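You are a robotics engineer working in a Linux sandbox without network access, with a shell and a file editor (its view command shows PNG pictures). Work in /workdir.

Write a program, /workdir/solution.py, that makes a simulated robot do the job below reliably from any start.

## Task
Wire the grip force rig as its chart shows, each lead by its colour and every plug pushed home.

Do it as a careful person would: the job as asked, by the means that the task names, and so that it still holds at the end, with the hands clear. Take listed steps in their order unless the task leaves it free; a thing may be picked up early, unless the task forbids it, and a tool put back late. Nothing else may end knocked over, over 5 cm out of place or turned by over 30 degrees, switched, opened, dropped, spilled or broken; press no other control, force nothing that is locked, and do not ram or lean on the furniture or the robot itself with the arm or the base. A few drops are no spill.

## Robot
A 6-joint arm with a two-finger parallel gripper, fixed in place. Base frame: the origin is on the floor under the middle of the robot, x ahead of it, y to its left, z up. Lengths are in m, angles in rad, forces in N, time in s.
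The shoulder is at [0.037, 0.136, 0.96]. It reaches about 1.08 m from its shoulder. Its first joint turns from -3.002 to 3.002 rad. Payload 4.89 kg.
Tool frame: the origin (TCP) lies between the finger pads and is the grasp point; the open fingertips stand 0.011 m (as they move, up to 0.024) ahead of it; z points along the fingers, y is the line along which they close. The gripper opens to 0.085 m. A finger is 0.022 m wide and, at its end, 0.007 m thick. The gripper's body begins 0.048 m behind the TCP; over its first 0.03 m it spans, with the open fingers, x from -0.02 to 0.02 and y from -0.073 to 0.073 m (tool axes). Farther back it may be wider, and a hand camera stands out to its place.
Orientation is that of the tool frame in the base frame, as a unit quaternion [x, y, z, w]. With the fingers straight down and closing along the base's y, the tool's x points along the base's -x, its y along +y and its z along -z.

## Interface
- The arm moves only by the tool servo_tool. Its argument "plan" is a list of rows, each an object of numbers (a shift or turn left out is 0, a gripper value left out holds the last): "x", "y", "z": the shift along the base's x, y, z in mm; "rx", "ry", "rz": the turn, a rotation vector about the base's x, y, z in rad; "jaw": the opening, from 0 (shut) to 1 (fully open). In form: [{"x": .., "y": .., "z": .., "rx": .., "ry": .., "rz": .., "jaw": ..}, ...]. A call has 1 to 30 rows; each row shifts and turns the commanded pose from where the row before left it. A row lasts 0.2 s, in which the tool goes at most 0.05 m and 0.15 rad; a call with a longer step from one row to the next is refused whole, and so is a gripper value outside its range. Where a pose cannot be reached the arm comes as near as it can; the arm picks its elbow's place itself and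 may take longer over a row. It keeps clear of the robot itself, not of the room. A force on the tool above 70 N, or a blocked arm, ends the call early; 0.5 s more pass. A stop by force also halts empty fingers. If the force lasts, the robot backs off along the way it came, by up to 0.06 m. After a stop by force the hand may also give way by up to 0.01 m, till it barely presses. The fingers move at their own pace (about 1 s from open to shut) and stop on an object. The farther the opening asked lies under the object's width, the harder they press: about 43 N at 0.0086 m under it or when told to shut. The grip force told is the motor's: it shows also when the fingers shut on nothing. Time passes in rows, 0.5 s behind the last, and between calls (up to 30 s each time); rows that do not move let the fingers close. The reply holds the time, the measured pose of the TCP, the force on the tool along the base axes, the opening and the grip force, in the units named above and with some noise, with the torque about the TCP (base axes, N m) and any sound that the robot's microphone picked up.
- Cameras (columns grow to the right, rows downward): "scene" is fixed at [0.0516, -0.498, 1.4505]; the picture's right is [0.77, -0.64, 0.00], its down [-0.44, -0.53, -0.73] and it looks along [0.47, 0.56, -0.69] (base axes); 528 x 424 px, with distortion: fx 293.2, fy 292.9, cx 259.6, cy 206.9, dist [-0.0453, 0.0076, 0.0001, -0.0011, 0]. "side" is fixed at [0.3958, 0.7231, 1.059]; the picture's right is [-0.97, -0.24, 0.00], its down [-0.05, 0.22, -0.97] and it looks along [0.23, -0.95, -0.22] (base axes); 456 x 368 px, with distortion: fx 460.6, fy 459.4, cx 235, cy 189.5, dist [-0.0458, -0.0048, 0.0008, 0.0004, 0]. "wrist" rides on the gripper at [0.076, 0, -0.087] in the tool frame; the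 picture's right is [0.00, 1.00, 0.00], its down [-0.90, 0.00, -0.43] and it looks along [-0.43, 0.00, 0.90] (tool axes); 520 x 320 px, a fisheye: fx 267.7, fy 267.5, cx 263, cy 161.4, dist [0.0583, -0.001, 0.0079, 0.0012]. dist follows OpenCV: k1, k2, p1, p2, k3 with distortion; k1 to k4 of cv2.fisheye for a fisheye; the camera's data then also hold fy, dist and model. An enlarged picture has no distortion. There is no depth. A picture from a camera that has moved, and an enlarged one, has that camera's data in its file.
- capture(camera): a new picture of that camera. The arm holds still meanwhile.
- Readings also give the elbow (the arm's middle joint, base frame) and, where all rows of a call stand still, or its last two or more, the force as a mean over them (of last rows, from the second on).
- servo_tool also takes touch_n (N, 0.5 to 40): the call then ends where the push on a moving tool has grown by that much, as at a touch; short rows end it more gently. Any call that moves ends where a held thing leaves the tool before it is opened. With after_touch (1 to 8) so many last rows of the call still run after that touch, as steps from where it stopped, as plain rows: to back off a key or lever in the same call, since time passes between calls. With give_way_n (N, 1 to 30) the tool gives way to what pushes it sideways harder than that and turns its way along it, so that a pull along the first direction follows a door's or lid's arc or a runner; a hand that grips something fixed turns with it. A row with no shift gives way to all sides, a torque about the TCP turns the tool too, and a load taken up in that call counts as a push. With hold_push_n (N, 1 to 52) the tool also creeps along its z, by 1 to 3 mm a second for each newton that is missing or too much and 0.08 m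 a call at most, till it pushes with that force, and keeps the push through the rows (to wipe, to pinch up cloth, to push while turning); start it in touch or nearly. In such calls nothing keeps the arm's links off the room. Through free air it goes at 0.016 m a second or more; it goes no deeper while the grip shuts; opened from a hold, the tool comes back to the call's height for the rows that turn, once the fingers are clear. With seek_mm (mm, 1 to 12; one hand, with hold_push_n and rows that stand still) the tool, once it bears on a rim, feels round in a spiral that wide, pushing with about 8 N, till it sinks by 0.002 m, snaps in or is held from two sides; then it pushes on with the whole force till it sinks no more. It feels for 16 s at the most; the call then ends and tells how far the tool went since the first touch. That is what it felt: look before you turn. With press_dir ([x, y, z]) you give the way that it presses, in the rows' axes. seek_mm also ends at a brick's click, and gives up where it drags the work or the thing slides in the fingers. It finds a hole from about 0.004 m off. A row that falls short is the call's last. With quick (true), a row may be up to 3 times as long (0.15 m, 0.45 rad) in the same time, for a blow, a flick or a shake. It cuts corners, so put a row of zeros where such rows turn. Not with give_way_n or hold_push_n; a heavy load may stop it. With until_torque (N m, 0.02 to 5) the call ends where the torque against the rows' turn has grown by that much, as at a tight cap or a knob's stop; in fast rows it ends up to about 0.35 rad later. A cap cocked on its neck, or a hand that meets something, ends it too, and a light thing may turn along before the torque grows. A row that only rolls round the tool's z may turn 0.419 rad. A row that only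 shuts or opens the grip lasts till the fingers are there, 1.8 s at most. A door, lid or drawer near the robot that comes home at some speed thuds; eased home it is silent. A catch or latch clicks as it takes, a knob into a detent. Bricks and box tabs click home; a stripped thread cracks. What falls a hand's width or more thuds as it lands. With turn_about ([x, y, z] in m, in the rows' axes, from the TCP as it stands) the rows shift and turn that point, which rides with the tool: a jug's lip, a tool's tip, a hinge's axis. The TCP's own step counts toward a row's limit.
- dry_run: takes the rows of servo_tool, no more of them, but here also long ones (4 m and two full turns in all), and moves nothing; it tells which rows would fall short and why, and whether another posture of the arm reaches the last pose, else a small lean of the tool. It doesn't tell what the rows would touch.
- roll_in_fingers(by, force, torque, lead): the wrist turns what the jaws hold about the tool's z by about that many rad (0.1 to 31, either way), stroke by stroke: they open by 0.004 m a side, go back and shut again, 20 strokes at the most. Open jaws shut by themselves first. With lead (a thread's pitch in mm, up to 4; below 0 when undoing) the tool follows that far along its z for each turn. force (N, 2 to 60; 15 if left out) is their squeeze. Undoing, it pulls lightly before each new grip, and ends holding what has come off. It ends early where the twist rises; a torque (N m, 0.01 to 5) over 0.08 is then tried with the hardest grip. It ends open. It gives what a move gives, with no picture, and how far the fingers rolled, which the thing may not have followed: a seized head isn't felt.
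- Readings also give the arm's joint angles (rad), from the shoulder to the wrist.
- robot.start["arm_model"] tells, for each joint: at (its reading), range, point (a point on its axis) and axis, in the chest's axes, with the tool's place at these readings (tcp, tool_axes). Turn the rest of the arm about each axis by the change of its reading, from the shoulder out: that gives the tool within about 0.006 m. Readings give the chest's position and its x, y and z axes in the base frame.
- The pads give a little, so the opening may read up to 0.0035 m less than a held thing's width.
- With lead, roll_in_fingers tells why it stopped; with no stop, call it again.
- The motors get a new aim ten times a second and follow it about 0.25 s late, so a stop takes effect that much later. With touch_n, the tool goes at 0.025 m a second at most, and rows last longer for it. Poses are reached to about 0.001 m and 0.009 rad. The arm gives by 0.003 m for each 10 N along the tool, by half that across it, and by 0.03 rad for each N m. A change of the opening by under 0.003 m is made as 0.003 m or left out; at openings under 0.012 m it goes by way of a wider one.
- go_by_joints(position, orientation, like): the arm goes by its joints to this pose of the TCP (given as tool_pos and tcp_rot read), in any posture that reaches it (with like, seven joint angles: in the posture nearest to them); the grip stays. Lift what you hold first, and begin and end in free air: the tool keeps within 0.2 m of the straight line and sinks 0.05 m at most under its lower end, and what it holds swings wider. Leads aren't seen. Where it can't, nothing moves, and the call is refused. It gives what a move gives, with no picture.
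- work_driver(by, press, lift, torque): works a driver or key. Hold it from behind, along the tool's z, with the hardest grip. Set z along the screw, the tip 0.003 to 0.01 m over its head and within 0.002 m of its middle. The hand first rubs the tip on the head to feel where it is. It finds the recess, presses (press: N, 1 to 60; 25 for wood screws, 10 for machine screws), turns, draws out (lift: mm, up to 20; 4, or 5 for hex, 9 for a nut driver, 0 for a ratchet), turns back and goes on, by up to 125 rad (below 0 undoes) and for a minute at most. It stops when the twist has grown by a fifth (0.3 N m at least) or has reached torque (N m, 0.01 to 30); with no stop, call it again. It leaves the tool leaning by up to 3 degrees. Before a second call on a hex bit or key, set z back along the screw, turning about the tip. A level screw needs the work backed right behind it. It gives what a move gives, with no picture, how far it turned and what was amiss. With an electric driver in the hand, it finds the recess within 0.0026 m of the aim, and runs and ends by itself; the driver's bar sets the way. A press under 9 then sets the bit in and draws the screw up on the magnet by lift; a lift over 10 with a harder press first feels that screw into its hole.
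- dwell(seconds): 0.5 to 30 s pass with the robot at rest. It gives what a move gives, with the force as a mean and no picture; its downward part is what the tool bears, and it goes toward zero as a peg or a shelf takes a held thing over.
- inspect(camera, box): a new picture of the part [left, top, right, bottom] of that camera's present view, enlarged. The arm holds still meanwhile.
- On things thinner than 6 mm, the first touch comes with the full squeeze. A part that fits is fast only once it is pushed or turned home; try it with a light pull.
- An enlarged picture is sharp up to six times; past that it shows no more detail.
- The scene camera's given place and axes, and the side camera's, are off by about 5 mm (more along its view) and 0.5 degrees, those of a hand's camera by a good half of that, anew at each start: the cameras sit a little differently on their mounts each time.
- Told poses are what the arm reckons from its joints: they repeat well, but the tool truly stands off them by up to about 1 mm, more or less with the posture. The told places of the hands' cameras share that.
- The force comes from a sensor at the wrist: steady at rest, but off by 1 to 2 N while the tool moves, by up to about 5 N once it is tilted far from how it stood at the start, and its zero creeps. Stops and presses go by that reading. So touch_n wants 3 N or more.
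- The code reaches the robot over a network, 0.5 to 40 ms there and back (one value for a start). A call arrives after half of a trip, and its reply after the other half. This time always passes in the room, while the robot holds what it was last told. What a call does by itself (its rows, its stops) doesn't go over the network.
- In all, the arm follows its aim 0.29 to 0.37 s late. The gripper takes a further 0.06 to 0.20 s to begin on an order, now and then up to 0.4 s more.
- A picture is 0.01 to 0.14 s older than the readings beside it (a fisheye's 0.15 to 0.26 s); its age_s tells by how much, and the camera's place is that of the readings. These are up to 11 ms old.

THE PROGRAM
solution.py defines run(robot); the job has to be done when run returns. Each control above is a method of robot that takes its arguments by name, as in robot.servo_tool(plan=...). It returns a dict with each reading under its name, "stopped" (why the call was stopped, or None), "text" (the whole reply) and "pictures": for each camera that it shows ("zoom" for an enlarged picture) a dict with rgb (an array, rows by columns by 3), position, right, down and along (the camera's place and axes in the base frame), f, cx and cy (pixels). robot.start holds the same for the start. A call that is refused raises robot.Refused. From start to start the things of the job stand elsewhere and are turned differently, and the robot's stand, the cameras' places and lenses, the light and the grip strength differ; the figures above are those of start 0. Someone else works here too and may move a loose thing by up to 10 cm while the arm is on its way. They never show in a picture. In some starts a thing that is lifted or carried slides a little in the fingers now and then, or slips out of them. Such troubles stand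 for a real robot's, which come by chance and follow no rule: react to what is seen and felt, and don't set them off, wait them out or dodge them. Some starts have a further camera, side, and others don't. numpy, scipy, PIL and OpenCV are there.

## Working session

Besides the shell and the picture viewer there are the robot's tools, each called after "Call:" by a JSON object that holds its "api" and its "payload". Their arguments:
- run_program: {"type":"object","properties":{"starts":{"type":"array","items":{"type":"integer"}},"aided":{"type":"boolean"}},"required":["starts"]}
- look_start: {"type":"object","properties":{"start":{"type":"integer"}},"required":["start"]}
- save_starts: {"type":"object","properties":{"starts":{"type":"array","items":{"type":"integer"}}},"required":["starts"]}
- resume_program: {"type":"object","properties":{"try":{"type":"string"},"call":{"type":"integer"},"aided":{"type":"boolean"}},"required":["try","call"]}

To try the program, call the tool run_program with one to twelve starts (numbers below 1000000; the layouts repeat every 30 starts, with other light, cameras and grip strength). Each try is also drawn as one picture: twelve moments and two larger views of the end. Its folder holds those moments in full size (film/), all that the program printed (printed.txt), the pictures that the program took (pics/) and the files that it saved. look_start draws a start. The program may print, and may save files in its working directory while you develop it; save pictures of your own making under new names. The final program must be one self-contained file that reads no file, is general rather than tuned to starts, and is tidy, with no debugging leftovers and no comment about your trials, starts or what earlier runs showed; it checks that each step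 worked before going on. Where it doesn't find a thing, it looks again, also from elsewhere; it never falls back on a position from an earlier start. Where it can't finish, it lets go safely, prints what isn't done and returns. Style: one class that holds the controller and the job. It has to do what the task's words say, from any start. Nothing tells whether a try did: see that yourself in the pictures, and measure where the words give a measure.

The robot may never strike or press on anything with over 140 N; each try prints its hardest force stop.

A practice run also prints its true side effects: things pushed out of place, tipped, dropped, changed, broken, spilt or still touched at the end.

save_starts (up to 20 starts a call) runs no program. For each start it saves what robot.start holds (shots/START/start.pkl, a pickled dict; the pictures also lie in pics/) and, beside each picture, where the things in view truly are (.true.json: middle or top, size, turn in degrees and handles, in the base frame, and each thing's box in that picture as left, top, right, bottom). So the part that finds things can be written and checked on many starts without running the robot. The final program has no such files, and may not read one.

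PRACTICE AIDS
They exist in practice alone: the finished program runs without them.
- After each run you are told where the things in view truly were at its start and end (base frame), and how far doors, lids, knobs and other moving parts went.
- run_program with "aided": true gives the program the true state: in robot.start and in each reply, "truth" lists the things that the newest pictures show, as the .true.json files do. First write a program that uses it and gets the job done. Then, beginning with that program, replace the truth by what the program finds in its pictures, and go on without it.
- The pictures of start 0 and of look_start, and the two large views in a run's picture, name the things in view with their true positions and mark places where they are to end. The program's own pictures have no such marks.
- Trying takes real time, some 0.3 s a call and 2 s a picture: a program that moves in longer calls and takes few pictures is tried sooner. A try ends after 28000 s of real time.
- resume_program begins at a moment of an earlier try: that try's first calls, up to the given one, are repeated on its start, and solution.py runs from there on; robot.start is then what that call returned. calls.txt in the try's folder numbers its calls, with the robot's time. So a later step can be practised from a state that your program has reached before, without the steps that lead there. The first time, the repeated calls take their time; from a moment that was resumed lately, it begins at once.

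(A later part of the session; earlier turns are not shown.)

View /workdir/tmp/m.png

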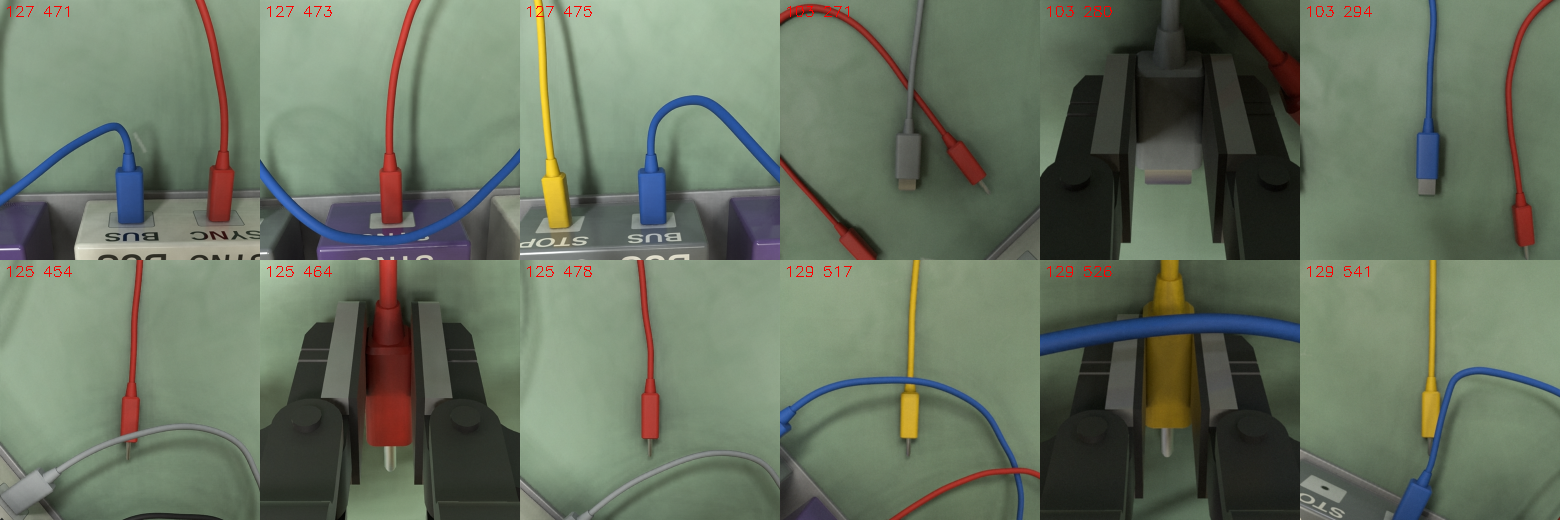

